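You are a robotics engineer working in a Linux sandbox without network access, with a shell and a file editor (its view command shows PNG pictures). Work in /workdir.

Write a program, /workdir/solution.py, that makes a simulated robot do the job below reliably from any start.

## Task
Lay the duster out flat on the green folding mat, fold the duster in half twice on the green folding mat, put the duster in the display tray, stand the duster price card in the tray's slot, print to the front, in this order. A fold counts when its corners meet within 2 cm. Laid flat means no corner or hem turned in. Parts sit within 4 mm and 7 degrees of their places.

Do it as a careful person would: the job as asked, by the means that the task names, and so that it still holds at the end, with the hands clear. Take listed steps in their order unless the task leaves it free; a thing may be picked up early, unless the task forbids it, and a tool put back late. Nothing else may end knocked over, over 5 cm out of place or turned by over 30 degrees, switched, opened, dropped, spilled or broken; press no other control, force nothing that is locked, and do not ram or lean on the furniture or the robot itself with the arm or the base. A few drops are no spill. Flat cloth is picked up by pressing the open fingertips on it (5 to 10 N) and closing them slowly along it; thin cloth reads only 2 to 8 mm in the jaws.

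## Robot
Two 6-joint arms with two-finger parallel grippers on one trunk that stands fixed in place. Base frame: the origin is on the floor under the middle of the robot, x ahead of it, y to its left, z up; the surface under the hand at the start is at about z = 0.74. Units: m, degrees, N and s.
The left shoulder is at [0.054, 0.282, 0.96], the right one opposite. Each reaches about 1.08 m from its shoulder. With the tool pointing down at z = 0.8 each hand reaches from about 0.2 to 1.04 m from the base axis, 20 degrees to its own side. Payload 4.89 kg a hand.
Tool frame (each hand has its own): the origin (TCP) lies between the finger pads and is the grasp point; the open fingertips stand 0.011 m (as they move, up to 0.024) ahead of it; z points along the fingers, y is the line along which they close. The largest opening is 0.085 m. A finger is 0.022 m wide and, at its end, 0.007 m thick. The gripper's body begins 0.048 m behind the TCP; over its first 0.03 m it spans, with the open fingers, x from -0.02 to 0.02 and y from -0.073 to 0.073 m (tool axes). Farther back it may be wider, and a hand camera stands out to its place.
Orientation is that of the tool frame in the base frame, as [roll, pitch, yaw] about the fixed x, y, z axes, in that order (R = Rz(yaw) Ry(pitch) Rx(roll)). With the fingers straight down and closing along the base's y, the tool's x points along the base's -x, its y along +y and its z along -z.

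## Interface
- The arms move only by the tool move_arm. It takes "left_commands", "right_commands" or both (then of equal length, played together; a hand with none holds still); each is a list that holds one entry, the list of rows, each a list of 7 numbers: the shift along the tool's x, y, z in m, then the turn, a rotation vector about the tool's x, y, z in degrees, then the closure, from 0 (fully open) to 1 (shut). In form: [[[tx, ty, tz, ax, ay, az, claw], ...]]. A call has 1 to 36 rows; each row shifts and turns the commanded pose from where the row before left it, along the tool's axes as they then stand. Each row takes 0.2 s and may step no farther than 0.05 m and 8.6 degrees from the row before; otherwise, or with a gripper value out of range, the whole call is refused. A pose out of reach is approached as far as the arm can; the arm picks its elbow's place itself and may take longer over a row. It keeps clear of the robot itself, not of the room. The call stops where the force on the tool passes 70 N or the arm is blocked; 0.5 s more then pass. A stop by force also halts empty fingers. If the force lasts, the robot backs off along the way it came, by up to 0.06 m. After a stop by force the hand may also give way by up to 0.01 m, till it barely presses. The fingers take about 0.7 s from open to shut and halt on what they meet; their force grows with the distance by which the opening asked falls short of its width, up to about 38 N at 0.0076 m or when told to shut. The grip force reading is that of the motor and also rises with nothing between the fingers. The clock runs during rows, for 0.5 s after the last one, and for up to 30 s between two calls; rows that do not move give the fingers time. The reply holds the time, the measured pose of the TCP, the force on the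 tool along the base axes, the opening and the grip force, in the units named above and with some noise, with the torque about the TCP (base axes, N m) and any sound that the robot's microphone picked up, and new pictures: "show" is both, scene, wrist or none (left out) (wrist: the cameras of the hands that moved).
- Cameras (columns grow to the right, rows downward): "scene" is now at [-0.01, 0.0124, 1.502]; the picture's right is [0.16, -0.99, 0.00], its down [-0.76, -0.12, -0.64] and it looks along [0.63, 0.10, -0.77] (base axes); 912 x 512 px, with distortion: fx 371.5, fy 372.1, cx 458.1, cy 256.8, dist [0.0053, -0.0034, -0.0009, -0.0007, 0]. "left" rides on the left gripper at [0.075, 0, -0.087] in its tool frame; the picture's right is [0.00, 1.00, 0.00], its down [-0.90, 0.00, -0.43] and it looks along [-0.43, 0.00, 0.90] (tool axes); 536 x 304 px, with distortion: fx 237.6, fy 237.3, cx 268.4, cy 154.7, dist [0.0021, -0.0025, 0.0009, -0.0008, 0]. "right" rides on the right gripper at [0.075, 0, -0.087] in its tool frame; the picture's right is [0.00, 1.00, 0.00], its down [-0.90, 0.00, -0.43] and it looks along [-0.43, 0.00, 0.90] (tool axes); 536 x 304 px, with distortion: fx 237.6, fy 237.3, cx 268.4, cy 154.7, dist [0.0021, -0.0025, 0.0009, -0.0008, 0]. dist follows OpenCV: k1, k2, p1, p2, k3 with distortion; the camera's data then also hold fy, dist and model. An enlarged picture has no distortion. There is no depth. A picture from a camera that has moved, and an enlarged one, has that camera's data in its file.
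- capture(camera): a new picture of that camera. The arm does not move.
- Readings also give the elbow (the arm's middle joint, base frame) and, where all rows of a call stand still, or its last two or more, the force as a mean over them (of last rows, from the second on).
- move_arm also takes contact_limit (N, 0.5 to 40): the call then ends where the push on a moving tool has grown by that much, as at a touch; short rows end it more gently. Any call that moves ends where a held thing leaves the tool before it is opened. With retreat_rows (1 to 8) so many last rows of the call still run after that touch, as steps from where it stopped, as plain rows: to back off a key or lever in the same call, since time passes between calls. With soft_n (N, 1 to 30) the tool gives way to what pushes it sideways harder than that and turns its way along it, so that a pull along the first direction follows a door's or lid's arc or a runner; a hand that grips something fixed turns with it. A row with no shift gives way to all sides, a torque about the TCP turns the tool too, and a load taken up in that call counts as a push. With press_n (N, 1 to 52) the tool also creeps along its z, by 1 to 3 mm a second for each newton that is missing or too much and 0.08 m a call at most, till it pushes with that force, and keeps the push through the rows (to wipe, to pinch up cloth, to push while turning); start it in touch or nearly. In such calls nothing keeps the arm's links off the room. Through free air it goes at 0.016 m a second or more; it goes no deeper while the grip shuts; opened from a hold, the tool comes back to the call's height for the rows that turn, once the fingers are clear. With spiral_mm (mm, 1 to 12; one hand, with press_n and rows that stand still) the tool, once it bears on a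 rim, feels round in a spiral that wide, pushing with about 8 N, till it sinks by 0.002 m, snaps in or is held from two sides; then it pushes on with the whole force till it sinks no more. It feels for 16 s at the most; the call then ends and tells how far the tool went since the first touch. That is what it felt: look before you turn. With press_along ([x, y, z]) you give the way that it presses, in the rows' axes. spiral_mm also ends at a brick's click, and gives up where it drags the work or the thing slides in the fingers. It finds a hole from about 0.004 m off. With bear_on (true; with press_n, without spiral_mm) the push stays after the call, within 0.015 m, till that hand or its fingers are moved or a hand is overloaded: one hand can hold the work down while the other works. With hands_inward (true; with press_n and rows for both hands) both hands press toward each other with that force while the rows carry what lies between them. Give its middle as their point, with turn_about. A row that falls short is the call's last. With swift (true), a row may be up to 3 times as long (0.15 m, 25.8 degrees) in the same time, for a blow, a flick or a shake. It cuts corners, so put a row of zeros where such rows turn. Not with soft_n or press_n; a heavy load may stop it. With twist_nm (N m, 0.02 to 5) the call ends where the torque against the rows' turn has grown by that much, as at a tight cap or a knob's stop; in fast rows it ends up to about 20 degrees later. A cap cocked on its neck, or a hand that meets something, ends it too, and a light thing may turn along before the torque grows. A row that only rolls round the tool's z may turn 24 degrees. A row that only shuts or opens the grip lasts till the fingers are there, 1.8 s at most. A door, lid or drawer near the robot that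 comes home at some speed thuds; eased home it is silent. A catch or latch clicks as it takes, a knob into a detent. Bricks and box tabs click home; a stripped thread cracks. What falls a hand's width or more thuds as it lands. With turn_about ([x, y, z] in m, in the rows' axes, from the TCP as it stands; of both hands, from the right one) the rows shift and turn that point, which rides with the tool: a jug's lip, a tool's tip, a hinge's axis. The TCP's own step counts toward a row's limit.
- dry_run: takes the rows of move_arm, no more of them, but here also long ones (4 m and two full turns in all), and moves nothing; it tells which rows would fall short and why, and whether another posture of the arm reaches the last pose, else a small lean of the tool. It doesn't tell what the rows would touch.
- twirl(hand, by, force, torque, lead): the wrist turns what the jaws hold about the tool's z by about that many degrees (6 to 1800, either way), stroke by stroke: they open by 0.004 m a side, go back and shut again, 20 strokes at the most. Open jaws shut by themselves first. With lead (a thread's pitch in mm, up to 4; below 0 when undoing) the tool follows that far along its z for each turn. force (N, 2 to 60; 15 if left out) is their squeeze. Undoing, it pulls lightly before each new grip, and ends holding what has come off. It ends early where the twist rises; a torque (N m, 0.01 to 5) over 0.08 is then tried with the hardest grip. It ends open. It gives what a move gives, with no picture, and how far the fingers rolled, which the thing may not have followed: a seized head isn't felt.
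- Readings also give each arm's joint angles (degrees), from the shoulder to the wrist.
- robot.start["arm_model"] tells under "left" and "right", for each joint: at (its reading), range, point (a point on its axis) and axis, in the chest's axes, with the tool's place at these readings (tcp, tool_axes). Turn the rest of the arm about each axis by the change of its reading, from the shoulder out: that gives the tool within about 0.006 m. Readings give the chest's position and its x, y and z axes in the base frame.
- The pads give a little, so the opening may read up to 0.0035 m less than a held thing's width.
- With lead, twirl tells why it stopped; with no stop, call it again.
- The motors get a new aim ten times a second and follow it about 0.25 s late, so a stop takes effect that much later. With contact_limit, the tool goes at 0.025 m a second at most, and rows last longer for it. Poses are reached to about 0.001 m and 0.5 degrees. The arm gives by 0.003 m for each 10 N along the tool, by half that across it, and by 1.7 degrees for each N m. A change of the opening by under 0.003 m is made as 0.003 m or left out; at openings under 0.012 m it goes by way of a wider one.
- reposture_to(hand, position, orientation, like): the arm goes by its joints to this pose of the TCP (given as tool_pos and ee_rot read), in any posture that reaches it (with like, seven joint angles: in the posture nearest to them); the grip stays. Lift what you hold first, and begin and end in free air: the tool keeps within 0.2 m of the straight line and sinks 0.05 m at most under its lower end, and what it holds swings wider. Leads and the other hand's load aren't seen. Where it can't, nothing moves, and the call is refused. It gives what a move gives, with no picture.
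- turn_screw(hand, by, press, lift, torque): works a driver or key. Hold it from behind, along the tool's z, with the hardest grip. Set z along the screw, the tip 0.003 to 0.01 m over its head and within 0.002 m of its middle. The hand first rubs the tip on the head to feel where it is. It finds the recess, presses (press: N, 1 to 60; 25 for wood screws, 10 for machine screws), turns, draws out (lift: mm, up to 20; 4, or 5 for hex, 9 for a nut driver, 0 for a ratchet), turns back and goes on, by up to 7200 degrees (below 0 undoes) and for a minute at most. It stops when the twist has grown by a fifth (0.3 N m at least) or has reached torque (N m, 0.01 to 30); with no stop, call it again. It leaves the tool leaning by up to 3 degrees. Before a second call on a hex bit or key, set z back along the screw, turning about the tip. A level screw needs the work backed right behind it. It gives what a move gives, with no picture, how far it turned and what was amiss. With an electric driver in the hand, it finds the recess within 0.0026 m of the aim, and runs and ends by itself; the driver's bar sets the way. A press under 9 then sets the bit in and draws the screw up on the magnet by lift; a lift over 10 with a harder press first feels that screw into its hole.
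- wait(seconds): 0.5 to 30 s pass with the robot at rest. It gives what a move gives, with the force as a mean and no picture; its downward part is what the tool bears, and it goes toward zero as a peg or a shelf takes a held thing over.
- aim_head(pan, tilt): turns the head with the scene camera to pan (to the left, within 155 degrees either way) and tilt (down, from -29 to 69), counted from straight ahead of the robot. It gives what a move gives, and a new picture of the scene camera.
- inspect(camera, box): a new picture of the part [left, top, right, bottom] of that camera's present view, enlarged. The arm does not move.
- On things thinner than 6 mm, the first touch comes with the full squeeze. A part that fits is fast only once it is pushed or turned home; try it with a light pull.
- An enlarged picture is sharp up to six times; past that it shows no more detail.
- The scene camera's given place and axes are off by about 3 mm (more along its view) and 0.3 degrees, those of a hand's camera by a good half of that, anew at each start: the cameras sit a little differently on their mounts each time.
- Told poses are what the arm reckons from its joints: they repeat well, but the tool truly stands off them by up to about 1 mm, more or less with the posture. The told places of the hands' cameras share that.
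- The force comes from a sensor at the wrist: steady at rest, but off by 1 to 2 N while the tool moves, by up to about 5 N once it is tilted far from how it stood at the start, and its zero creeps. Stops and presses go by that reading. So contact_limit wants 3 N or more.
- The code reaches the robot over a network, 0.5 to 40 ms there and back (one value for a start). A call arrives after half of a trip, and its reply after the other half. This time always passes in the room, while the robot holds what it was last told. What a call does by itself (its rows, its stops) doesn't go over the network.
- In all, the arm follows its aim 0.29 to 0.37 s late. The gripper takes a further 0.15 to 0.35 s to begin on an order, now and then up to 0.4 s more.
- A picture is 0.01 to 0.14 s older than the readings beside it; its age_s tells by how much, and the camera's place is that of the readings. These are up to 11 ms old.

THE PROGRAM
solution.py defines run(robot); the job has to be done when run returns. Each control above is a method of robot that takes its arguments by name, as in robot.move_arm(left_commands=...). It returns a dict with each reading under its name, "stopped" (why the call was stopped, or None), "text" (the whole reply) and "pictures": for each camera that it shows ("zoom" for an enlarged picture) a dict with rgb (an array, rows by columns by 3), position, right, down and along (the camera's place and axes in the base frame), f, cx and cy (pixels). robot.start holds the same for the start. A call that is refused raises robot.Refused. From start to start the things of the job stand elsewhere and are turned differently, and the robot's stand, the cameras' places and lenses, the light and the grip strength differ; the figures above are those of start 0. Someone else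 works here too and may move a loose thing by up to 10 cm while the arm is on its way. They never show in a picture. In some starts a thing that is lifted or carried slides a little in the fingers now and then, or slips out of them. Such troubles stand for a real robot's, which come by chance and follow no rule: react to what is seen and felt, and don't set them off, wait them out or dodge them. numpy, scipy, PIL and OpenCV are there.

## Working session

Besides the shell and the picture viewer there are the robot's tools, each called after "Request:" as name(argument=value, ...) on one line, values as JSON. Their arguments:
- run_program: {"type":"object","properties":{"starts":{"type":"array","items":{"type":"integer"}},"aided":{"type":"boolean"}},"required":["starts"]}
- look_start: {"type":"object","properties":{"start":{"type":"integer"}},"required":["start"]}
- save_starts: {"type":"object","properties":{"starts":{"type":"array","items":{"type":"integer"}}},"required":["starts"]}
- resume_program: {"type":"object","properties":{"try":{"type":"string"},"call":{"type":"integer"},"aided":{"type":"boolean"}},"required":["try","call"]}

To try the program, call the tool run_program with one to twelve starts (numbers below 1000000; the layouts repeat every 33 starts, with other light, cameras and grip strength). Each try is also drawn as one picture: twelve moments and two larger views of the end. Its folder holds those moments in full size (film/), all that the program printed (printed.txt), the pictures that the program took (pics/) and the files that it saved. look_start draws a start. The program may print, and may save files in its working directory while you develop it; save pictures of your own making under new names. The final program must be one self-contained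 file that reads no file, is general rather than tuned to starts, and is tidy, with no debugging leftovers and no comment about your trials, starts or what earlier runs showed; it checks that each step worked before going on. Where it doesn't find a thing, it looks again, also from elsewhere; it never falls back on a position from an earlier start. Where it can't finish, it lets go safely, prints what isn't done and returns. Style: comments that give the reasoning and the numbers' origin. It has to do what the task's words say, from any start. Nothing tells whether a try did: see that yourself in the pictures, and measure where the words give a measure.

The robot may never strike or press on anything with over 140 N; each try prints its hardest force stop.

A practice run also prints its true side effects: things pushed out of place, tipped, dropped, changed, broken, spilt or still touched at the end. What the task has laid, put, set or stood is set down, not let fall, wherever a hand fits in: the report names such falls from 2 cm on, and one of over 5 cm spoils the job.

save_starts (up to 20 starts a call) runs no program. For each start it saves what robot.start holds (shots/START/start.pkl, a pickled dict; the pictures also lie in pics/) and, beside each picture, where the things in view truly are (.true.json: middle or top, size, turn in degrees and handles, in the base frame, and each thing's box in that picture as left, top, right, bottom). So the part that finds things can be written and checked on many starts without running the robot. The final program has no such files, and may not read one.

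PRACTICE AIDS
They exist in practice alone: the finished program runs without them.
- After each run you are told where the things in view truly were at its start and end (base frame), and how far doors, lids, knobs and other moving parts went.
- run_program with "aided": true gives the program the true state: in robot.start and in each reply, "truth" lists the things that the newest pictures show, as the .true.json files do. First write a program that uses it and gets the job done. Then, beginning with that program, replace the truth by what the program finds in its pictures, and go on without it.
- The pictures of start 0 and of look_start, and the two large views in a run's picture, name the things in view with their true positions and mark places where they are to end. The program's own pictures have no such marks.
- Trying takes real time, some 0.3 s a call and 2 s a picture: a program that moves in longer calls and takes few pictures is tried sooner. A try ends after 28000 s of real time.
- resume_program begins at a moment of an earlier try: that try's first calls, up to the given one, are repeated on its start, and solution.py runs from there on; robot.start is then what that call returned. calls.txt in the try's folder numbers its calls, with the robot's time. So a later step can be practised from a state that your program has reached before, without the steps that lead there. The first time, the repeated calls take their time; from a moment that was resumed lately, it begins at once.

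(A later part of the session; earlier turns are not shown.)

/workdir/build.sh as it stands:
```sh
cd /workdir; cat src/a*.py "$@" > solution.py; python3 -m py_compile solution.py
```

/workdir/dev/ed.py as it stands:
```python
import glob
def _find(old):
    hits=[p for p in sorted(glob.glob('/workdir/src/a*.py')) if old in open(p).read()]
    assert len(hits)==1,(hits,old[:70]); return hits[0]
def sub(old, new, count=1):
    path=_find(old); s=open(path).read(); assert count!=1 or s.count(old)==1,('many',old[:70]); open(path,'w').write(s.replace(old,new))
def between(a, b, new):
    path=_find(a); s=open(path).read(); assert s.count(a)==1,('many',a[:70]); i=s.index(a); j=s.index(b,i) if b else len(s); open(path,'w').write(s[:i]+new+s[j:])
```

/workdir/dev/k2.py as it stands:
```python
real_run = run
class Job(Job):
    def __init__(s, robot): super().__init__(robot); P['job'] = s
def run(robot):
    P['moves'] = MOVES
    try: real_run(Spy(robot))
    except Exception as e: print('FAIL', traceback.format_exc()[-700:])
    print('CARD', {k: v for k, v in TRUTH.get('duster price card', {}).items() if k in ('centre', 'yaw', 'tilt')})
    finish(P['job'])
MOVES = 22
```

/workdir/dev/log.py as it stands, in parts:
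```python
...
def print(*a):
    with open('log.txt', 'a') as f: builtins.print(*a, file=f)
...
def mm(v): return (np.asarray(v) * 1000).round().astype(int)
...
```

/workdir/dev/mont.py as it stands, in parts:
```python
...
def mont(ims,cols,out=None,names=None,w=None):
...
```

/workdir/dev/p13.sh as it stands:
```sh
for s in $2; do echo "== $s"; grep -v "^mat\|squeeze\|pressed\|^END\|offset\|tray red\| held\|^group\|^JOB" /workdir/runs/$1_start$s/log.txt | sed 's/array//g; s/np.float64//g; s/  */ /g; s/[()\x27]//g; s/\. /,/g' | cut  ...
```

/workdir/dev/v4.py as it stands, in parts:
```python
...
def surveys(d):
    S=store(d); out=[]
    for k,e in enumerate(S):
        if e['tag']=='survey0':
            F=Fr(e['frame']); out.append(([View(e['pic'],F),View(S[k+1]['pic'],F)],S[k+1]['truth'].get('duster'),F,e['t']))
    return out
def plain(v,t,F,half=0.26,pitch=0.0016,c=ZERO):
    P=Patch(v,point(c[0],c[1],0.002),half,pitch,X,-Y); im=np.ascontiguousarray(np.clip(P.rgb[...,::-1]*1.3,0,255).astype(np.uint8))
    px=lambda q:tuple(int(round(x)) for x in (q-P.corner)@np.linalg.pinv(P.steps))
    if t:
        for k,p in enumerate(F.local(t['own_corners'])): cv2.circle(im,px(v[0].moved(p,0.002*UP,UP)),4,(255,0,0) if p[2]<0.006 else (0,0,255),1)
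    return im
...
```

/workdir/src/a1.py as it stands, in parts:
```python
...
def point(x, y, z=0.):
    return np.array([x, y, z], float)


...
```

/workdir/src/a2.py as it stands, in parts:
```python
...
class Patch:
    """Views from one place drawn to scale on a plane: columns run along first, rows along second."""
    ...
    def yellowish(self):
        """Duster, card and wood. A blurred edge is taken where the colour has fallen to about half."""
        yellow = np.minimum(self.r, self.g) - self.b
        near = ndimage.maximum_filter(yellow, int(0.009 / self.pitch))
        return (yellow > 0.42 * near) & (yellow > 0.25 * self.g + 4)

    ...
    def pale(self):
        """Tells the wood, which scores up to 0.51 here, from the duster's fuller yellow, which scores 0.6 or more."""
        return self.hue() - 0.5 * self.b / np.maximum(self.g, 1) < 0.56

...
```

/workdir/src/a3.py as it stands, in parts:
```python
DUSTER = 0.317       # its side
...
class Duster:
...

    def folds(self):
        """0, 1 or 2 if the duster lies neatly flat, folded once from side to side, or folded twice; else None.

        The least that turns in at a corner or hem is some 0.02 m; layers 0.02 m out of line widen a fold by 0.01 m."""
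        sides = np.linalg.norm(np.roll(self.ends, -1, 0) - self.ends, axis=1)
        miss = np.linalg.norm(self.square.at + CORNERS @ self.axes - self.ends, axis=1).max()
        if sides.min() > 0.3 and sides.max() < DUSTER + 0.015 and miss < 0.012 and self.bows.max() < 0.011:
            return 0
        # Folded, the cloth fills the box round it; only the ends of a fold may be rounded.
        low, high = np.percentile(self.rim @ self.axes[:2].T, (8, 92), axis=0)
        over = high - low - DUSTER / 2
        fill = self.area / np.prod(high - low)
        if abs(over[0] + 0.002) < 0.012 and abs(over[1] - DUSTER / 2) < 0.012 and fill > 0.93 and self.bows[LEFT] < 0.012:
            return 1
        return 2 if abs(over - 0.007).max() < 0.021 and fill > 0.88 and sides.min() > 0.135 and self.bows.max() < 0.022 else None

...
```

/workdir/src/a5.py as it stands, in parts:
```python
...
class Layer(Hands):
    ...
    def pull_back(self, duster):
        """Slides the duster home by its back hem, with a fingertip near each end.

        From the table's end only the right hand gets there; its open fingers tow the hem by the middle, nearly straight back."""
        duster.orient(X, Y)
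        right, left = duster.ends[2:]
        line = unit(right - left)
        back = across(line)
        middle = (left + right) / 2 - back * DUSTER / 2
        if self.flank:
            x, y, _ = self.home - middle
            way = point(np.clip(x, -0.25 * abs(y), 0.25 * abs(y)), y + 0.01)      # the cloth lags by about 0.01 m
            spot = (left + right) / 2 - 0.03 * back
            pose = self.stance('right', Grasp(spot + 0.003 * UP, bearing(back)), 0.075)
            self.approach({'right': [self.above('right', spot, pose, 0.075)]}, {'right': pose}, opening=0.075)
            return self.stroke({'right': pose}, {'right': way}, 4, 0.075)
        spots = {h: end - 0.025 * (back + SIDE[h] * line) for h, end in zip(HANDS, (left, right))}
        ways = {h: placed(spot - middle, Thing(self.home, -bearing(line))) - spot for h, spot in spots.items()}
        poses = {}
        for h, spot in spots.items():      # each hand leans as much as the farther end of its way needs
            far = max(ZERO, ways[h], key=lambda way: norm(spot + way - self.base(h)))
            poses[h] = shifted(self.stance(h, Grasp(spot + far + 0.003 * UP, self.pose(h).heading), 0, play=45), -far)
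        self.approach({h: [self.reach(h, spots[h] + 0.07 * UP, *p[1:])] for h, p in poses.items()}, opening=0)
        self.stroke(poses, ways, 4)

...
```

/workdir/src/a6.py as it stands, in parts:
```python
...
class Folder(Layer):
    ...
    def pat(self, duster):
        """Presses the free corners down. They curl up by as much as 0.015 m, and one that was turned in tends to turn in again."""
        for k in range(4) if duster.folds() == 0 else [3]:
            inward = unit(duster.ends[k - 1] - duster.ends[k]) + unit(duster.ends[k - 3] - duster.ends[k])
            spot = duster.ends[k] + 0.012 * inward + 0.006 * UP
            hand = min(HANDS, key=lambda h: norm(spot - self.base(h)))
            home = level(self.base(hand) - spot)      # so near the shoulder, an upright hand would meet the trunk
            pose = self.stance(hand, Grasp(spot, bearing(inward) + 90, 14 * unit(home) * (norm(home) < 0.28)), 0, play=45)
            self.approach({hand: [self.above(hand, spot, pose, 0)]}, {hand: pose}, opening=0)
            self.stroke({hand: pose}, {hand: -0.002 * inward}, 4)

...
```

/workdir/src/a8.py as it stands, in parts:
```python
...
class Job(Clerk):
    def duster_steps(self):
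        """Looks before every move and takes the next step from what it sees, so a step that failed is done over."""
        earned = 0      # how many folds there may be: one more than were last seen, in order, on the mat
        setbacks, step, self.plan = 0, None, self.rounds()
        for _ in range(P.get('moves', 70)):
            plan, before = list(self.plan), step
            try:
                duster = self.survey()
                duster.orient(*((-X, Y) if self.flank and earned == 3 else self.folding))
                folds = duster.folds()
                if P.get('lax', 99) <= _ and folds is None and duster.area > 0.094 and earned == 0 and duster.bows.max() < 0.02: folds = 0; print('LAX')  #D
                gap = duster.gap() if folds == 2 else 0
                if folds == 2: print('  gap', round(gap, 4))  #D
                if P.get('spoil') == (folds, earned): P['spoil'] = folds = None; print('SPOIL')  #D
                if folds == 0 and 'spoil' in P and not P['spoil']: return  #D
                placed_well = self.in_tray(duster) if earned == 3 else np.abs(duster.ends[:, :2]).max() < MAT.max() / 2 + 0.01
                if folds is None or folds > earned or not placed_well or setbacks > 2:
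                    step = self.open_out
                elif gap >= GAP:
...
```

```bash
cd /workdir; cat > dev/flat.py <<'EOF'
import re,glob,numpy as np
for f in sorted(glob.glob('/workdir/runs/0[4-9]*/log.txt')):
    for l in open(f):
        m=re.search(r'SURVEY (\d+).*folds (\S+) area (\S+) at \[(.*?)\].*sides \[(.*?)\] bows \[(.*?)\] miss \[(.*?)\].*open (\S+) top (\S+) true \[(.*?)\]',l)
        if not m or m[2]!='None': continue
        v=lambda k:np.array(m[k].split(),int)
        s,b,mi,t=v(5),v(6),v(7),v(10)
        if s.min()>=294 and s.max()<335 and mi.max()<=18 and b.max()<=15: print(f.split('/')[-2],m[1],m[3],s,b,mi,'|',m[8],m[9],t)
EOF
python3 dev/flat.py | uniq -f2 | cut -c1-130
```

```text
044_start11 17 0.94 [296 313 306 308] [3 2 5 9] [17  4  5 10] | 0.96 20 [281 317 309 311]
044_start5 17 0.96 [296 317 310 312] [3 2 3 6] [18  4  4  5] | 0.96 20 [279 317 310 313]
045_start132 9 0.92 [313 306 311 296] [ 9  6 14  5] [ 6 10  5 16] | 0.95 20 [318 300 302 296]
046_start231 9 0.89 [315 294 298 298] [13 14 15  6] [ 6 15 15 15] | 0.92 29 [318 282 287 302]
046_start330 9 0.92 [315 307 309 294] [12 14  9  7] [ 6 11  3 18] | 0.92 22 [317 302 303 294]
046_start66 17 0.97 [314 302 308 314] [ 2 11  8  3] [ 1  5 14  5] | 0.98 11 [318 306 313 319]
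046_start66 25 0.99 [312 315 297 316] [ 3 15  4  2] [ 6  6 17  6] | 1.0 16 [318 317 310 305]
047_start33 9 0.95 [314 304 314 296] [9 5 9 5] [ 4 10  5 17] | 0.97 19 [317 306 308 283]
048_start0 9 0.9 [313 301 303 295] [11 11 13  5] [ 7 14  7 18] | 0.92 21 [317 299 298 298]
049_start0 9 0.94 [314 300 308 306] [ 8 10  6  4] [ 4 11  7 10] | 0.97 16 [318 302 309 308]
049_start27 18 1.0 [315 317 298 321] [ 3  2  5 14] [ 1  3  3 17] | 1.0 18 [318 318 300 310]
049_start32 18 0.99 [294 315 312 309] [ 6  4  6 12] [18  6  5  5] | 1.0 20 [284 317 311 310]
049_start5 18 0.97 [295 319 312 311] [4 2 4 7] [17  6  3  4] | 0.98 20 [279 318 308 308]
050_start26 18 0.97 [305 310 307 313] [5 5 5 2] [ 5 14  7  4] | 0.99 17 [308 317 309 318]
051_start0 9 0.92 [314 306 307 295] [ 9  5 15  5] [ 6 11  7 17] | 0.93 19 [316 300 302 298]
051_start2 18 0.97 [297 317 311 310] [2 1 7 4] [17  3  4 10] | 0.97 18 [300 318 313 311]
060_start5 18 0.99 [308 319 314 309] [ 6  1  3 12] [8 5 1 3] | 1.0 17 [312 318 310 305]
066_start15 59 0.95 [303 303 308 308] [ 4  3 11  4] [ 8  6 13  8] | 0.98 15 [304 307 313 309]
066_start15 62 0.96 [303 305 309 311] [3 3 9 4] [ 9  6 16  5] | 0.98 16 [303 308 314 307]
066_start15 71 0.97 [300 308 312 314] [2 2 9 3] [12  5 11  5] | 1.0 13 [308 314 317 304]
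066_start15 74 0.97 [300 308 312 315] [2 1 9 3] [12  5 11  4] | 1.0 13 [308 314 317 304]
066_start15 77 0.97 [300 308 312 315] [2 2 9 3] [12  5 11  4] | 1.0 13 [308 314 317 304]
066_start2 19 0.98 [298 317 313 309] [ 4  5  5 10] [11  9  3  7] | 0.99 20 [301 318 314 306]
066_start48 30 0.96 [298 312 309 306] [ 3  3 11  2] [ 9 10  9 13] | 0.98 10 [301 315 314 309]
066_start48 33 0.96 [298 310 311 307] [ 3  2 12  2] [10  9  9 13] | 0.98 10 [301 315 314 309]
066_start48 36 0.96 [298 312 310 306] [ 3  3 11  2] [ 9 10  9 13] | 0.98 10 [301 315 314 309]
066_start48 39 0.96 [297 312 310 308] [ 4  3 11  2] [10 10  9 12] | 0.98 10 [301 315 314 309]
066_start6 76 0.98 [308 307 306 316] [5 2 9 3] [ 4 12  7  5] | 1.0 11 [309 311 311 319]
066_start7 19 0.96 [310 314 297 314] [3 6 9 2] [ 3 10 14  6] | 1.0 24 [315 307 295 317]
071_start239 49 0.96 [294 311 313 298] [ 5  3 15  3] [18  6  8 18] | 0.98 17 [293 301 311 298]
071_start239 58 0.98 [300 307 312 308] [6 8 4 3] [ 7 15  9  3] | 1.0 9 [312 314 308 309]
071_start246 72 0.97 [308 315 316 308] [ 6  5  3 12] [4 8 7 8] | 0.99 14 [311 313 315 308]
071_start38 19 0.98 [303 319 314 309] [ 4  2  4 11] [9 6 2 5] | 0.99 20 [306 317 313 310]
071_start44 19 0.98 [304 314 310 315] [6 5 6 4] [ 3 12  2  6] | 1.0 9 [305 316 309 313]
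071_start44 87 0.99 [310 314 304 318] [ 4  6 15  4] [6 1 6 9] | 0.99 15 [313 316 301 316]
```

```bash
cd /workdir/dev; python3 - <<'EOF'
from ed import *
sub("    def folds(self):", "    def folds(self, slack=0.):")
sub("if sides.min() > 0.3 and sides.max() < DUSTER + 0.015 and miss < 0.012 and self.bows.max() < 0.011:", "if sides.min() > 0.3 - slack and sides.max() < DUSTER + 0.015 and max(miss, self.bows.max() + 0.001) < 0.012 + slack:")
sub("                folds = duster.folds()\n", "                folds = duster.folds(slack=0.003 * self.flank)      # towed by one hand, the hems bow a little\n")
sub("range(4) if duster.folds() == 0 else [3]", "range(4) if duster.area > DUSTER ** 2 / 2 else [3]")
sub("y + 0.01)      # the cloth lags by about 0.01 m", "y + 0.014)      # the cloth lags by up to 0.025 m")
sub("{'right': way}, 4, 0.075)", "{'right': way}, 5, 0.075)")
EOF
cd ..; sed -i "s/^MOVES = .*/MOVES = 20/; s/P\['moves'\] = MOVES/P['moves'] = MOVES; P['lax'] = 9/" dev/k2.py; sh build.sh dev/log.py dev/k2.py
```

```text
(no output)
```

Request:
run_program(starts=[272,279,305,312,338,345,371,378,46,49,55,59], aided=true)

```text
start 272: the program ran to its end; ended at 452 s after 299 calls; force stops 0; side effects: none; picture: runs/072_start272/film.png
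truly, at the start (base frame, m): duster middle [0.678, -0.558, 0.761], its own corners [[0.754, -0.514, 0.743], [0.636, -0.479, 0.743], [0.547, -0.58, 0.743], [0.772, -0.65, 0.742]], 37% lying open; green folding mat top [0.695, -0.453, 0.742], turned -180.0 degrees; tray top [0.355, -0.398, 0.744], turned -180.0 degrees; duster price card middle [0.357, -0.63, 0.782], turned -168.0 degrees; display tray middle [0.355, -0.404, 0.765], turned -180.0 degrees; card stand middle [0.357, -0.631, 0.752], turned -168.0 degrees
truly, at the end (base frame, m): duster middle [0.347, -0.382, 0.751], its own corners [[0.266, -0.462, 0.748], [0.279, -0.455, 0.764], [0.281, -0.447, 0.745], [0.277, -0.461, 0.746]], 26% lying open; green folding mat top [0.695, -0.453, 0.742], turned -180.0 degrees; tray top [0.355, -0.398, 0.744], turned -180.0 degrees; duster price card middle [0.356, -0.514, 0.808], turned 180.0 degrees; display tray middle [0.355, -0.404, 0.765], turned -180.0 degrees

start 279: the program ran to its end; ended at 398 s after 262 calls; force stops 0; side effects: none; picture: runs/072_start279/film.png
truly, at the start (base frame, m): duster middle [0.707, -0.528, 0.758], its own corners [[0.768, -0.453, 0.743], [0.647, -0.465, 0.743], [0.568, -0.583, 0.743], [0.836, -0.609, 0.742]], 43% lying open; green folding mat top [0.745, -0.403, 0.742], turned -180.0 degrees; tray top [0.405, -0.348, 0.744], turned -180.0 degrees; duster price card middle [0.434, -0.538, 0.782], turned 157.0 degrees; card stand middle [0.434, -0.539, 0.752], turned 157.0 degrees; display tray middle [0.405, -0.354, 0.765], turned -180.0 degrees
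truly, at the end (base frame, m): duster middle [0.401, -0.333, 0.749], its own corners [[0.328, -0.405, 0.747], [0.334, -0.403, 0.745], [0.323, -0.407, 0.753], [0.327, -0.412, 0.748]], 27% lying open; green folding mat top [0.745, -0.403, 0.742], turned -180.0 degrees; tray top [0.405, -0.348, 0.744], turned -180.0 degrees; duster price card middle [0.404, -0.464, 0.808], turned -180.0 degrees; display tray middle [0.405, -0.354, 0.765], turned -180.0 degrees

start 305: the program ran to its end; ended at 525 s after 344 calls; force stops 0; side effects: none; picture: runs/072_start305/film.png
truly, at the start (base frame, m): duster middle [0.678, -0.558, 0.761], its own corners [[0.754, -0.514, 0.743], [0.636, -0.479, 0.743], [0.547, -0.58, 0.743], [0.772, -0.65, 0.742]], 37% lying open; green folding mat top [0.695, -0.453, 0.742], turned -180.0 degrees; tray top [0.355, -0.398, 0.744], turned -180.0 degrees; duster price card middle [0.357, -0.63, 0.782], turned -168.0 degrees; display tray middle [0.355, -0.404, 0.765], turned -180.0 degrees; card stand middle [0.357, -0.631, 0.752], turned -168.0 degrees
truly, at the end (base frame, m): duster middle [0.352, -0.383, 0.751], its own corners [[0.27, -0.459, 0.749], [0.282, -0.458, 0.756], [0.289, -0.45, 0.745], [0.28, -0.458, 0.747]], 27% lying open; green folding mat top [0.695, -0.453, 0.742], turned -180.0 degrees; tray top [0.355, -0.398, 0.744], turned -180.0 degrees; duster price card middle [0.356, -0.513, 0.808], turned 180.0 degrees; display tray middle [0.355, -0.404, 0.765], turned -180.0 degrees

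start 312: the program ran to its end; ended at 697 s after 403 calls; force stops 0; side effects: none; picture: runs/072_start312/film.png
truly, at the start (base frame, m): duster middle [0.707, -0.527, 0.758], its own corners [[0.768, -0.453, 0.743], [0.647, -0.464, 0.743], [0.569, -0.583, 0.743], [0.837, -0.609, 0.742]], 43% lying open; green folding mat top [0.745, -0.403, 0.742], turned -180.0 degrees; tray top [0.405, -0.348, 0.744], turned -180.0 degrees; duster price card middle [0.435, -0.538, 0.782], turned 157.0 degrees; card stand middle [0.434, -0.539, 0.752], turned 157.0 degrees; display tray middle [0.405, -0.354, 0.765], turned -180.0 degrees
truly, at the end (base frame, m): duster middle [0.649, -0.376, 0.749], its own corners [[0.589, -0.43, 0.743], [0.599, -0.221, 0.767], [0.77, -0.234, 0.748], [0.753, -0.473, 0.744]], 59% lying open; green folding mat top [0.745, -0.403, 0.742], turned -180.0 degrees; tray top [0.405, -0.348, 0.744], turned -180.0 degrees; display tray middle [0.405, -0.354, 0.765], turned -180.0 degrees; travel bottle middle [1.03, -0.283, 0.793], turned 152.0 degrees; price ticket middle [1.06, -0.377, 0.808], turned -180.0 degrees

start 338: the program ran to its end; ended at 524 s after 326 calls; force stops 0; side effects: none; picture: runs/072_start338/film.png
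truly, at the start (base frame, m): duster middle [0.678, -0.558, 0.761], its own corners [[0.754, -0.514, 0.743], [0.636, -0.479, 0.743], [0.547, -0.58, 0.743], [0.772, -0.65, 0.742]], 37% lying open; green folding mat top [0.695, -0.453, 0.742], turned -180.0 degrees; tray top [0.355, -0.398, 0.744], turned -180.0 degrees; duster price card middle [0.357, -0.63, 0.782], turned -168.0 degrees; card stand middle [0.357, -0.631, 0.752], turned -168.0 degrees
truly, at the end (base frame, m): duster middle [0.345, -0.383, 0.748], its own corners [[0.266, -0.461, 0.749], [0.268, -0.459, 0.757], [0.273, -0.444, 0.745], [0.271, -0.46, 0.747]], 26% lying open; green folding mat top [0.695, -0.453, 0.742], turned -180.0 degrees; tray top [0.355, -0.398, 0.744], turned -180.0 degrees; duster price card middle [0.354, -0.514, 0.808], turned 180.0 degrees; display tray middle [0.355, -0.404, 0.765], turned -180.0 degrees

start 345: the program ran to its end; ended at 378 s after 261 calls; force stops 0; side effects: none; picture: runs/072_start345/film.png
truly, at the start (base frame, m): duster middle [0.707, -0.527, 0.758], its own corners [[0.768, -0.453, 0.743], [0.647, -0.464, 0.743], [0.569, -0.583, 0.743], [0.837, -0.609, 0.742]], 43% lying open; green folding mat top [0.745, -0.403, 0.742], turned -180.0 degrees; tray top [0.405, -0.348, 0.744], turned -180.0 degrees; duster price card middle [0.435, -0.538, 0.782], turned 157.0 degrees; card stand middle [0.434, -0.539, 0.752], turned 157.0 degrees; display tray middle [0.405, -0.354, 0.765], turned -180.0 degrees
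truly, at the end (base frame, m): duster middle [0.401, -0.334, 0.748], its own corners [[0.329, -0.41, 0.747], [0.331, -0.406, 0.745], [0.32, -0.409, 0.75], [0.33, -0.414, 0.747]], 27% lying open; green folding mat top [0.745, -0.403, 0.742], turned -180.0 degrees; tray top [0.405, -0.348, 0.744], turned -180.0 degrees; duster price card middle [0.404, -0.464, 0.808], turned 180.0 degrees; display tray middle [0.405, -0.354, 0.765], turned -180.0 degrees

start 371: the program ran to its end; ended at 521 s after 339 calls; force stops 0; side effects: none; picture: runs/072_start371/film.png
truly, at the start (base frame, m): duster middle [0.678, -0.558, 0.761], its own corners [[0.754, -0.514, 0.743], [0.636, -0.479, 0.743], [0.547, -0.58, 0.743], [0.772, -0.65, 0.742]], 37% lying open; green folding mat top [0.695, -0.453, 0.742], turned -180.0 degrees; tray top [0.355, -0.398, 0.744], turned -180.0 degrees; duster price card middle [0.357, -0.63, 0.782], turned -168.0 degrees; display tray middle [0.355, -0.404, 0.765], turned -180.0 degrees; card stand middle [0.357, -0.631, 0.752], turned -168.0 degrees
truly, at the end (base frame, m): duster middle [0.346, -0.386, 0.751], its own corners [[0.267, -0.463, 0.748], [0.271, -0.461, 0.76], [0.277, -0.449, 0.745], [0.274, -0.462, 0.747]], 25% lying open; green folding mat top [0.695, -0.453, 0.742], turned -180.0 degrees; tray top [0.355, -0.398, 0.744], turned -180.0 degrees; duster price card middle [0.355, -0.514, 0.808], turned 180.0 degrees; display tray middle [0.355, -0.404, 0.765], turned -180.0 degrees

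start 378: the program ran to its end; ended at 620 s after 385 calls; force stops 0; side effects: none; picture: runs/072_start378/film.png
truly, at the start (base frame, m): duster middle [0.707, -0.527, 0.758], its own corners [[0.768, -0.453, 0.743], [0.647, -0.464, 0.743], [0.569, -0.583, 0.743], [0.837, -0.609, 0.742]], 43% lying open; green folding mat top [0.745, -0.403, 0.742], turned -180.0 degrees; tray top [0.405, -0.348, 0.744], turned -180.0 degrees; duster price card middle [0.435, -0.538, 0.782], turned 157.0 degrees; card stand middle [0.434, -0.539, 0.752], turned 157.0 degrees; display tray middle [0.405, -0.354, 0.765], turned -180.0 degrees
truly, at the end (base frame, m): duster middle [0.663, -0.349, 0.747], its own corners [[0.703, -0.162, 0.735], [0.792, -0.417, 0.744], [0.595, -0.516, 0.748], [0.516, -0.257, 0.761]], 64% lying open; green folding mat top [0.745, -0.403, 0.742], turned -180.0 degrees; tray top [0.405, -0.348, 0.744], turned -180.0 degrees; card stand middle [0.434, -0.539, 0.752], turned 157.0 degrees; display tray middle [0.405, -0.354, 0.765], turned -180.0 degrees; price ticket middle [1.06, -0.377, 0.808], turned -180.0 degrees; travel bottle middle [1.03, -0.283, 0.793], turned 152.0 degrees; travel bottle middle [1.105, -0.268, 0.793], turned 165.0 degrees; price ticket middle [1.146, -0.377, 0.808], turned -180.0 degrees

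start 46: the program ran to its end; ended at 358 s after 252 calls; force stops 0; side effects: none; picture: runs/072_start46/film.png
truly, at the start (base frame, m): duster middle [0.862, 0.154, 0.758], its own corners [[0.874, 0.239, 0.743], [0.773, 0.191, 0.759], [0.733, 0.058, 0.743], [1.007, 0.105, 0.741]], 38% lying open; green folding mat top [0.776, 0.206, 0.742], turned -135.0 degrees; tray top [0.497, 0.005, 0.744], turned -135.0 degrees; duster price card middle [0.662, -0.179, 0.782], turned -158.0 degrees; travel bottle middle [0.893, 0.493, 0.793], turned -163.0 degrees; card stand middle [0.662, -0.18, 0.752], turned -158.0 degrees; display tray middle [0.502, 0.001, 0.765], turned -135.0 degrees; price ticket middle [0.981, 0.447, 0.808], turned -135.0 degrees; travel bottle middle [0.936, 0.556, 0.793], turned -150.0 degrees; price ticket middle [1.042, 0.508, 0.808], turned -135.0 degrees; travel bottle middle [0.999, 0.599, 0.793], turned -95.0 degrees
truly, at the end (base frame, m): duster middle [0.489, 0.014, 0.748], its own corners [[0.595, 0.015, 0.747], [0.597, 0.011, 0.748], [0.596, 0.014, 0.749], [0.588, 0.018, 0.745]], 27% lying open; green folding mat top [0.776, 0.206, 0.742], turned -135.0 degrees; tray top [0.497, 0.005, 0.744], turned -135.0 degrees; duster price card middle [0.578, -0.077, 0.808], turned -135.0 degrees; display tray middle [0.501, 0.001, 0.765], turned -135.0 degrees

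start 49: the program ran to its end; ended at 362 s after 237 calls; force stops 0; side effects: none; picture: runs/072_start49/film.png
truly, at the start (base frame, m): duster middle [0.847, 0.173, 0.76], its own corners [[0.857, 0.248, 0.746], [0.759, 0.187, 0.743], [0.755, 0.061, 0.743], [0.996, 0.182, 0.741]], 37% lying open; green folding mat top [0.741, 0.242, 0.742], turned -135.0 degrees; tray top [0.462, 0.04, 0.744], turned -135.0 degrees; duster price card middle [0.583, -0.11, 0.782], turned -131.0 degrees; card stand middle [0.584, -0.111, 0.752], turned -131.0 degrees; display tray middle [0.466, 0.036, 0.765], turned -135.0 degrees; travel bottle middle [0.858, 0.528, 0.793], turned -163.0 degrees; travel bottle middle [0.9, 0.592, 0.793], turned -150.0 degrees; price ticket middle [0.946, 0.483, 0.808], turned -135.0 degrees
truly, at the end (base frame, m): duster middle [0.459, 0.05, 0.748], its own corners [[0.563, 0.049, 0.747], [0.567, 0.048, 0.749], [0.568, 0.05, 0.751], [0.561, 0.052, 0.745]], 27% lying open; green folding mat top [0.741, 0.242, 0.742], turned -135.0 degrees; tray top [0.462, 0.04, 0.744], turned -135.0 degrees; duster price card middle [0.544, -0.041, 0.808], turned -135.0 degrees; display tray middle [0.466, 0.036, 0.765], turned -135.0 degrees; card stand middle [0.586, -0.112, 0.752], turned -131.0 degrees

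start 55: the program ran to its end; ended at 375 s after 254 calls; force stops 0; side effects: none; picture: runs/072_start55/film.png
truly, at the start (base frame, m): duster middle [0.774, 0.198, 0.76], its own corners [[0.764, 0.285, 0.743], [0.678, 0.181, 0.755], [0.702, 0.074, 0.743], [0.891, 0.237, 0.743]], 38% lying open; green folding mat top [0.741, 0.242, 0.742], turned -135.0 degrees; tray top [0.462, 0.04, 0.744], turned -135.0 degrees; duster price card middle [0.571, -0.114, 0.782], turned -114.0 degrees; card stand middle [0.572, -0.114, 0.752], turned -114.0 degrees; display tray middle [0.466, 0.036, 0.765], turned -135.0 degrees; travel bottle middle [0.858, 0.528, 0.793], turned -163.0 degrees; travel bottle middle [0.9, 0.592, 0.793], turned -150.0 degrees; price ticket middle [0.946, 0.483, 0.808], turned -135.0 degrees
truly, at the end (base frame, m): duster middle [0.45, 0.05, 0.748], its own corners [[0.557, 0.055, 0.747], [0.554, 0.044, 0.753], [0.556, 0.048, 0.754], [0.551, 0.05, 0.745]], 27% lying open; green folding mat top [0.741, 0.242, 0.742], turned -135.0 degrees; tray top [0.462, 0.04, 0.744], turned -135.0 degrees; duster price card middle [0.544, -0.042, 0.808], turned -135.0 degrees; display tray middle [0.466, 0.036, 0.765], turned -135.0 degrees; card stand middle [0.569, -0.113, 0.752], turned -113.0 degrees

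start 59: the program ran to its end; ended at 678 s after 411 calls; force stops 3, the hardest at 70 N; side effects: none; picture: runs/072_start59/film.png
truly, at the start (base frame, m): duster middle [0.755, 0.239, 0.761], its own corners [[0.753, 0.333, 0.743], [0.669, 0.209, 0.743], [0.69, 0.142, 0.743], [0.894, 0.255, 0.743]], 37% lying open; green folding mat top [0.741, 0.313, 0.742], turned -135.0 degrees; tray top [0.462, 0.111, 0.744], turned -135.0 degrees; duster price card middle [0.616, -0.026, 0.782], turned -139.0 degrees; card stand middle [0.616, -0.026, 0.752], turned -139.0 degrees; display tray middle [0.466, 0.107, 0.765], turned -135.0 degrees
truly, at the end (base frame, m): duster middle [0.639, 0.354, 0.763], its own corners [[0.68, 0.271, 0.749], [0.647, 0.263, 0.746], [0.594, 0.501, 0.728], [0.7, 0.417, 0.743]], 25% lying open; green folding mat top [0.741, 0.313, 0.742], turned -135.0 degrees; tray top [0.462, 0.111, 0.744], turned -135.0 degrees; duster price card middle [0.616, -0.026, 0.782], turned -139.0 degrees
```

```bash
cd /workdir; python3 dev/sm.py 072 | cut -c1-900
```

```text
46: 0:N/0.38 UP 1:N/0.87 OFFf 2:N/0.81 PULL 3:0/1.0 PAT 4:0/1.0 STEP0 5:1/0.5[2,3] STEP1 6:1/0.5[5,9] 7:2/0.26<16> g15 STEP2again 8:2/0.26<11> g6 PAT 9:2/0.26<11> g4 STEP2 10:N/0.04<12> TRAY:2/0.26<12> g3 PAT 11:N/0.04<12> TRAY:2/0.26<12> g3 tap [-0.658 -0.258 -1.5 ] spiral [ 0.261  0.662 -19.3 ] THE DUSTER LIE END t 357.6 real 1749

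49: 0:N/0.35 UP 1:N/0.84 OFFf 2:N/0.81 PULL 3:0/1.0 PAT 4:0/1.01 STEP0 5:1/0.5[2,2] STEP1 6:1/0.5[7,8] 7:2/0.26<10> g4 PAT 8:2/0.26<11> g3 STEP2 9:N/0.04<9> TRAY:2/0.26<9> g3 PAT 10:N/0.05<9> TRAY:2/0.26<9> g5 tap [ -0.613 -0.08 -17.481] THE DUSTER LIE END t 361.6 real 1616

55: 0:N/0.38 UP 1:N/0.91 OFFf 2:N/0.77 PULL 3:0/0.99 PAT 4:0/0.99 STEP0 5:1/0.5[1,3] STEP1 6:1/0.5[5,6] 7:2/0.26<29> g20 STEP2again 8:2/0.26<16> g8 PAT 9:2/0.26<15> g7 STEP2 10:none<13> TRAY:2/0.26<13> g4 PAT 11:none<13> TRAY:2/0.25<13> g4 tap [ 0.333 -0.14 -19.3 ] THE DUSTER LIE END t 375.0 real 1741

59: 0:N/0.35 UP 1:N/0.8 OFFf 2:N/0.81 PULL 3:N/0.99 OFFs 4:N/0.82 PULL 5:0/1.01 PAT 6:0/1.01 STEP0 7:1/0.51[3,3] STEP1 8:1/0.51[4,6] 9:2/0.26<19> g11 PAT 10:2/0.26<19> g9 STEP2 !the duster slipped from the fingers! 11:N/0.21[73,35,93,88] SHAKE 12:N/0.28[53,141,168,86] UP !the duster slipped from the fingers! 13:N/0.21[102,111,162,40] UP !the duster slipped from the fingers! 14:N/0.23[70,148,67,167] UP !the duster slipped from the fingers! 15:N/0.27 SHAKE 16:N/0.25 UP !the duster slipped from the fingers! 17:N/0.18[78,138,44,75] UP !the duster slipped from the fingers! 18:N/0.26 UP !the duster slipped from the fingers! 19:N/0.24 SHAKE 20:N/0.23[44,93] UP !the duster slipped from the fingers! NOT DONE: THE  END t 678.2 real 2809

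272: 0:N/0.36 UP FETCH 1:N/0.34 UP 2:N/0.82 PULL 3:N/0.95 OFFf 4:N/0.76 PULL 5:N/0.97 UP 6:N/0.93 PULL 7:0/0.98 PAT 8:0/0.99 STEP0 9:1/0.5[4,20] STEP1 10:1/0.5[8,22] 11:2/0.25<24> g9 PAT 12:2/0.25<20> g6 STEP2 13:none<23> TRAY:2/0.25<23> g12 PAT 14:none<22> TRAY:2/0.25<22> g11 tap [-0.317 0.327 -0.236] spiral [ -1.017 -0.473 -18.336] THE DUSTER LIE END t 451.9 real 1791

279: 0:N/0.4 UP FETCH 1:N/0.29 UP 2:N/0.89 PULL 3:N/0.97 OFFf 4:N/0.77 PULL 5:0/0.99 PAT 6:0/1.0 STEP0 7:1/0.51[7,8] STEP1 8:1/0.5[8,9] 9:2/0.26<16> g5 PAT 10:2/0.26<16> g6 STEP2 11:none<13> TRAY:2/0.25<13> g7 PAT 12:none<14> TRAY:2/0.25<14> g8 tap [-0.318 -0.492 -1.997] spiral [ 0.182  1.008 -19.397] THE DUSTER LIE END t 397.6 real 1547

305: 0:N/0.35 UP FETCH 1:N/0.35 UP 2:N/0.84 PULL 3:N/0.94 OFFf 4:N/0.75 PULL 5:N/0.98 UP 6:N/0.72 PULL 7:N/0.73 OFFf 8:N/0.74 PULL 9:N/0.97 PAT 10:N/0.98 STEP0 11:1/0.5[8,10] STEP1 12:1/0.5[9,10] 13:2/0.25<24> g14 STEP2again 14:2/0.26<19> g13 PAT 15:2/0.26<19> g12 STEP2 16:none<19> TRAY:2/0.25<19> g11 PAT 17:none<21> TRAY:2/0.25<21> g10 tap [ -0.574  0.54 -17.031] THE DUSTER LIE END t 525.1 real 2344

312: 0:N/0.41 UP FETCH 1:N/0.32 UP 2:N/0.86 PULL 3:N/0.96 OFFf 4:N/0.78 PULL 5:0/1.0 PAT 6:0/1.0 STEP0 7:N/0.55[23,53] PEEL 8:N/0.82 PULL 9:N/0.85 OFFf 10:N/0.63 PULL 11:N/0.79 UP 12:N/0.65 PULL 13:N/0.74 OFFf 14:N/0.66 PULL 15:N/0.87 UP 16:N/0.64 UP 17:N/0.61 UP 18:N/0.5 UP 19:N/0.58 UP !a hand did not get down to the duster! NOT DONE: THE  END t 697.5 real 2969

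338: 0:N/0.35 UP FETCH 1:N/0.35 UP 2:N/0.84 PULL 3:N/0.93 OFFf 4:N/0.73 PULL 5:N/0.98 UP 6:N/0.78 PULL 7:N/0.89 OFFf 8:N/0.76 PULL 9:0/0.98 PAT 10:0/0.99 STEP0 11:1/0.5[4,10] STEP1 12:1/0.5[4,12] 13:2/0.26<19> g7 PAT 14:2/0.25<20> g5 STEP2 15:none<20> TRAY:2/0.25<20> g7 PAT 16:none<20> TRAY:2/0.25<20> g5 tap [-0.019 -0.044 1.3 ] spiral [ 0.481 -0.144 -16.4 ] THE DUSTER LIE END t 523.9 real 2251

345: 0:N/0.4 UP FETCH 1:N/0.29 UP 2:N/0.84 PULL 3:N/0.96 OFFf 4:N/0.75 PULL 5:N/0.98 PAT 6:0/0.99 STEP0 7:1/0.51[5,9] STEP1 8:1/0.5[4,10] 9:2/0.26<15> g10 PAT 10:2/0.26<16> g9 STEP2 11:none<11> TRAY:2/0.24<11> g8 PAT 12:none<12> TRAY:2/0.25<12> g8 tap [-0.573 0.604 -1.4 ] spiral [ 1.027 -0.296 -20.1 ] THE DUSTER LIE END t 378.0 real 1523

371: 0:N/0.35 UP FETCH 1:N/0.33 UP 2:N/0.81 PULL 3:N/0.91 OFFf 4:N/0.72 PULL 5:N/0.9 UP 6:N/0.83 PULL 7:N/0.86 PULL 8:N/0.88 OFFf 9:N/0.77 PULL 10:N/0.97 PAT 11:0/0.98 STEP0 12:1/0.5[5,11] STEP1 13:1/0.5[3,14] 14:2/0.25<17> g5 PAT 15:2/0.25<17> g4 STEP2 16:none<20> TRAY:2/0.25<20> g10 PAT 17:none<20> TRAY:2/0.25<20> g8 tap [ 0.473 0.309 -0.  ] spiral [ 0.873 -0.991 -18.3 ] THE DUSTER LIE END t 520.6 real 2311

378: 0:N/0.4 UP FETCH 1:N/0.32 UP 2:N/0.83 PULL 3:N/0.92 OFFf 4:N/0.56 PULL 5:N/0.84 UP 6:N/0.82 PULL 7:N/0.95 OFFf 8:N/0.83 PULL 9:N/0.94 UP 10:N/0.84 PULL 11:N/0.85 OFFf 12:N/0.69 PULL 13:N/0.8 UP 14:N/0.87 PULL 15:N/0.96 PULL 16:N/0.97 PAT 17:N/0.96 STEP0 18:N/0.53[17,47] PEEL !the duster slipped from the fingers! 19:N/0.21[59,78] UP NOT DONE: THE  END t 619.6 real 2404
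```

```bash
cd /workdir; grep -v "^mat\|offset" runs/072_start59/log.txt | sed 's/array//g; s/np.float64//g; s/  */ /g; s/| open.*//; s/sides.*//' | cut -c1-200 | sed -n '/STEP 2/,$p'; cd dev;  python3 v4.py 072 10,11,12,13,14,15,16,17,18,19,20 6 59 0.002
```

```text
STEP 2 
 squeeze [0.0065, 0.0043] [ 0.778 -3.182 3.8 ] [ 0.707 -7.212 7.1 ]
 MOVE stopped in row 11 (right hand): the held thing left the tool; the commanded pose is now th [0.0011, 0.0]
Setback: the duster slipped from the fingers
 MOVE stopped in row 4 (left hand): the held thing left the tool; the commanded pose is now the [0.0, 0.0505]
SURVEY 55 call 219 t 339.0 folds None area 0.21 at [ 33 -43] 32.0 
SHAKE
 stance ('left', 45, ([0., 0.]))
 squeeze [0.0059]
 MOVE stopped in row 8 (left hand): the force on the tool passed its limit at 70 N (the readings [0.0, 0.0853]
SURVEY 59 call 233 t 360.3 folds None area 0.28 at [ 23 -36] -5.0 
UP
 stance ('left', 88, ([ -0., -10.])) ('right', 179, ([-11., 0.]))
 MOVE stopped in row 1 (left hand): the held thing left the tool; the commanded pose is now the [0.0, 0.0024]
 squeeze [0.0, 0.0024]
 squeeze [0.0024]
 dodge (12, 12, 0)
 dodge (12, 12, 0)
 MOVE stopped in row 7 (left hand): the held thing left the tool; the commanded pose is now the [0.0, 0.0]
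Setback: the duster slipped from the fingers
SURVEY 64 call 258 t 399.5 folds None area 0.21 at [ 54 -81] 3.0 
UP
 stance ('left', 251, ([0., 0.])) ('right', 144, ([0., 0.]))
 squeeze [0.0024, 0.0041]
 MOVE stopped in row 14 (right hand): the force on the tool passed its limit at 70 N (the readin [0.0024, 0.0]
Setback: the duster slipped from the fingers
 MOVE stopped in row 7 (left hand): the held thing left the tool; the commanded pose is now the [0.0, 0.0505]
SURVEY 69 call 280 t 438.7 folds None area 0.23 at [ 36 -100] -44.0 
UP
 stance ('left', 181, ([0., 0.])) ('right', 148, ([-17., 11.]))
 squeeze [0.0043, 0.0024]
 MOVE stopped in row 6 (left hand): the held thing left the tool; the commanded pose is now the [0.0, 0.0024]
Setback: the duster slipped from the fingers
 MOVE stopped in row 10 (right hand): the held thing left the tool; the commanded pose is now th [0.05, 0.0]
SURVEY 74 call 302 t 481.0 folds None area 0.27 at [ 51 -66] -16.0 
SHAKE
 stance ('left', 76, ([0., 0.]))
 squeeze [0.0041]
 MOVE stopped in row 7 (left hand): the held thing left the tool; the commanded pose is now the [0.0, 0.0853]
SURVEY 78 call 316 t 502.6 folds None area 0.25 at [ 48 -69] -21.0 
UP
 stance ('left', 247, ([0., 0.])) ('right', -149, ([0., 0.]))
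 squeeze [0.0019, 0.0043]
 MOVE stopped in row 8 (left hand): the held thing left the tool; the commanded pose is now the [0.0, 0.0043]
Setback: the duster slipped from the fingers
 MOVE stopped in row 7 (right hand): the held thing left the tool; the commanded pose is now the [0.0497, 0.0]
SURVEY 83 call 338 t 541.5 folds None area 0.18 at [ 89 -45] -12.0 
UP
 stance ('left', 204, ([0., 0.])) ('right', -112, ([0., 0.]))
 squeeze [0.0032, 0.0027]
 MISS 0.009 ['left', 'right']
 MOVE stopped in row 4 (left hand): the held thing left the tool; the commanded pose is now the [0.0, 0.0027]
Setback: the duster slipped from the fingers
 MOVE stopped in row 9 (right hand): the held thing left the tool; the commanded pose is now the [0.0505, 0.0]
SURVEY 88 call 360 t 582.1 folds None area 0.26 at [ 0 -132] -34.0 
UP
 stance ('left', 200, ([0., 0.])) ('right', 138, ([-20., 19.]))
 squeeze [0.0032, 0.0024]
 MOVE stopped in row 11 (right hand): the held thing left the tool; the commanded pose is now th [0.0032, 0.0]
Setback: the duster slipped from the fingers
 MOVE stopped in row 7 (left hand): the held thing left the tool; the commanded pose is now the [0.0, 0.05]
SURVEY 93 call 382 t 618.4 folds None area 0.24 at [ 17 -109] 41.0 
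SHAKE
 stance ('left', 175, ([0., 0.]))
 squeeze [0.0032]
 MOVE stopped in row 8 (left hand): the force on the tool passed its limit at 70 N (the readings [0.0, 0.0853]
SURVEY 97 call 396 t 646.7 folds None area 0.23 at [ 30 -140] 18.0 
UP
 stance ('left', 165, ([0., 0.])) ('right', -140, ([-1., -1.]))
 squeeze [0.0019, 0.0024]
 MOVE stopped in row 7 (left hand): the held thing left the tool; the commanded pose is now the [0.0, 0.0]
Setback: the duster slipped from the fingers
Not done: the duster is not folded in the tray
CARD {'centre': [0.616, -0.026, 0.782], 'yaw': -139.0, 'tilt': 2}
END t 678.2 real 2809
```

View /workdir/view/v.png

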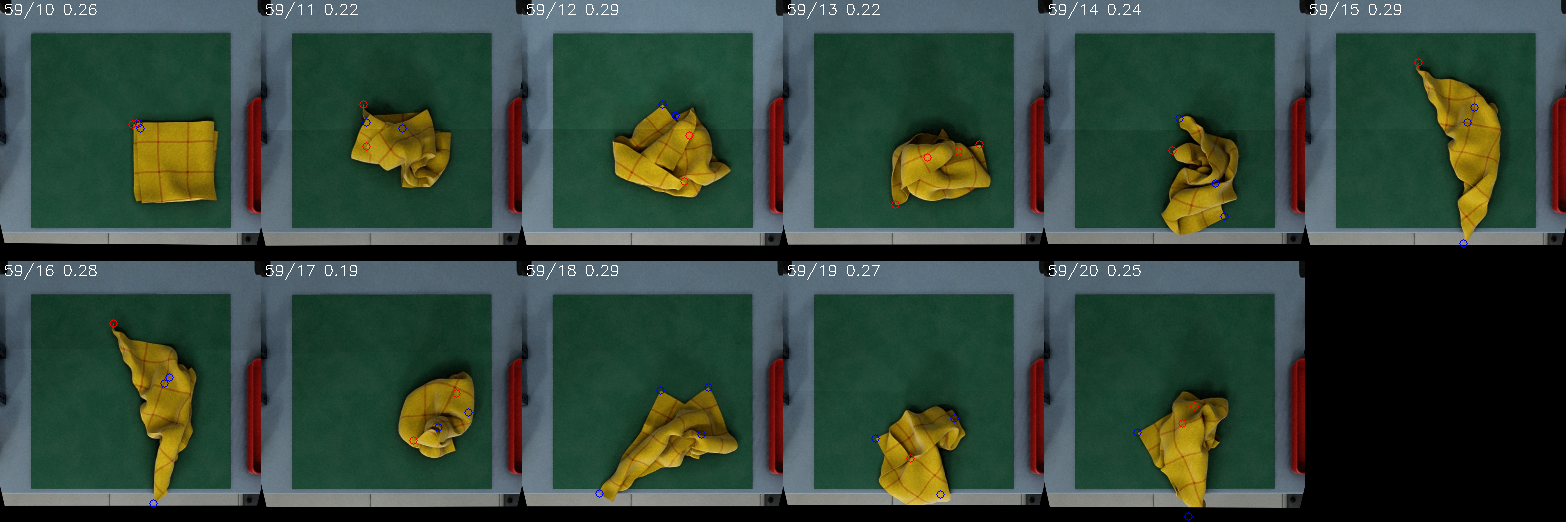

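```bash
cd /workdir/dev; cat > v10.py <<'EOF'
from v4 import *
d='/workdir/runs/072_start59'; Q=surveys(d); acc=None; ims=[]
for k in range(10,21):
    v,t,F,tt=Q[k]; P=Patch(v,point(0,0,0.002),0.26,0.002,X,-Y); m=P.yellowish()&~P.pale()
    acc=m.astype(int) if acc is None else acc+m
    print(k,{a:t[a] for a in t if a not in('own_corners','box','name')} if k in(10,11) else t.get('bottom_z'), end=' ')
print(acc.max(), mm(P.places[acc==acc.max()].min(0)), mm(P.places[acc==acc.max()].max(0)), (acc==acc.max()).sum())
for k in (8,9,10,11,12,17):
    v,t,F,tt=Q[k]; ims.append(plain(v,t,F,half=0.13,pitch=0.0006,c=(0.08,-0.07)))
mont(ims,3,'/workdir/view/v.png',list('abcdef'))
EOF
python3 v10.py; grep -n "" ../runs/072_start59/calls.txt | sed -n 196,220p | cut -c1-200
```

```text
10 {'centre': [0.634, 0.297, 0.747], 'corners': [[0.526, 0.296, 0.769], [0.635, 0.187, 0.745], [0.745, 0.302, 0.748], [0.633, 0.404, 0.751]], 'top_z': 0.774, 'lies_open': 0.26} 11 {'centre': [0.696, 0.324, 0.764], 'corners': [[0.653, 0.232, 0.743], [0.814, 0.317, 0.75], [0.756, 0.408, 0.751], [0.608, 0.339, 0.743]], 'top_z': 0.812, 'lies_open': 0.22} 12 None 13 None 14 None 15 None 16 None 17 None 18 None 19 None 20 None 196:196 308.2 s dry_run
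197:197 310.9 s move_arm
198:198 310.9 s inspect
199:199 311.2 s inspect
200:200 311.2 s inspect
201:201 311.8 s dry_run
202:202 315.1 s move_arm
203:203 317.3 s move_arm
204:204 320.4 s move_arm
205:205 320.4 s dry_run
206:206 322.2 s move_arm
207:207 322.2 s dry_run
208:208 325.0 s move_arm
209:209 326.9 s move_arm
210:210 328.2 s move_arm
211:211 331.1 s move_arm
212:212 332.5 s move_arm
213:213 334.4 s move_arm
214:214 335.7 s move_arm
215:215 335.7 s dry_run
216:216 339.0 s move_arm
217:217 339.0 s inspect
218:218 339.4 s inspect
219:219 339.4 s inspect
220:220 342.2 s move_armTraceback (most recent call last):
  File "/workdir/dev/v10.py", line 7, in <module>
    print(acc.max(), mm(P.places[acc==acc.max()].min(0)), mm(P.places[acc==acc.max()].max(0)), (acc==acc.max()).sum())
                     ^^
NameError: name 'mm' is not defined. Did you mean: 'm'?
```

View /workdir/view/v.png

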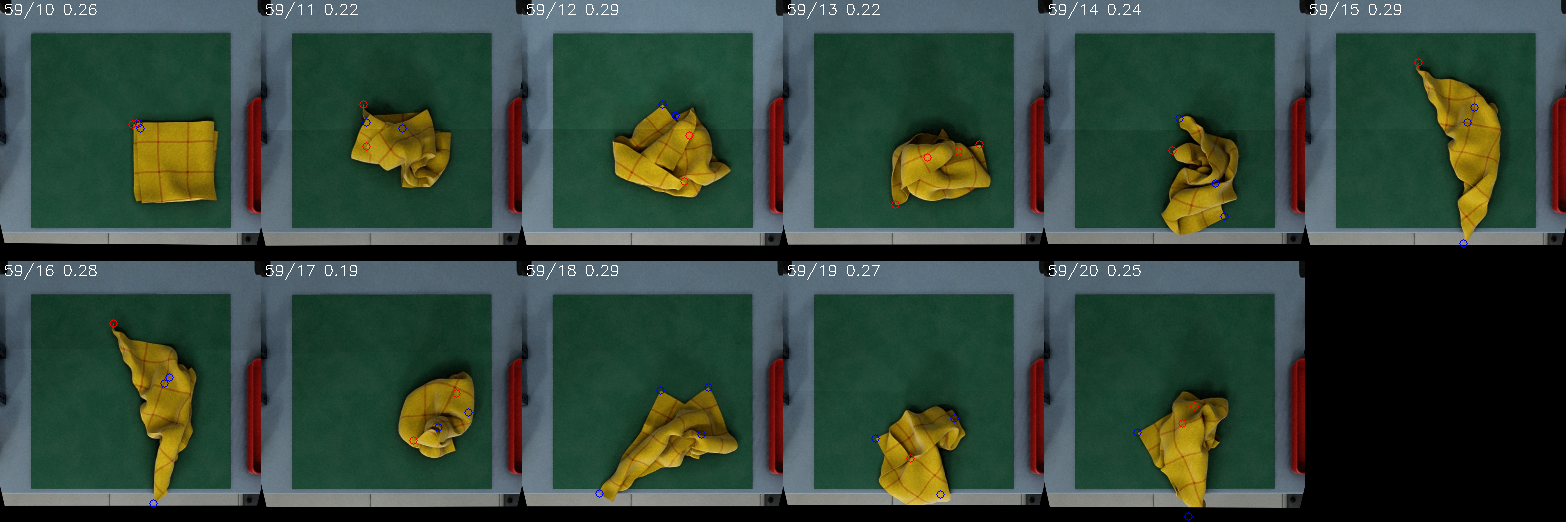

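```bash
cd /workdir/dev; sed -i 's/^from v4 import \*/from v4 import *\nmm=lambda v:(np.asarray(v)*1000).round()/; /^    print(k,/d' v10.py; python3 v10.py; grep "^SURVEY" ../runs/072_start59/log.txt | sed 's/.*call/call/; s/folds.*open/open/' | cut -c1-60 | sed -n 7,14p
```

```text
11 [  26. -112.    2.] [ 88. -30.   2.] 361
call 123 t 188.4 open 1.0 top 5 true [317 318 318 316]
call 152 t 237.6 open 0.53 top 11 true [  3 318   3 316]
call 162 t 251.1 open 0.53 top 14 true [  4 317   6 309]
call 190 t 299.7 open 0.25 top 31 true [12 13  9 13] GAP 19 
call 200 t 310.9 open 0.26 top 32 true [11 14  8 14] GAP 19 
call 219 t 339.0 open 0.22 top 70 true [73 35 93 88]
call 233 t 360.3 open 0.29 top 49 true [ 53 141 168  86]
call 258 t 399.5 open 0.22 top 78 true [102 111 162  40]
```

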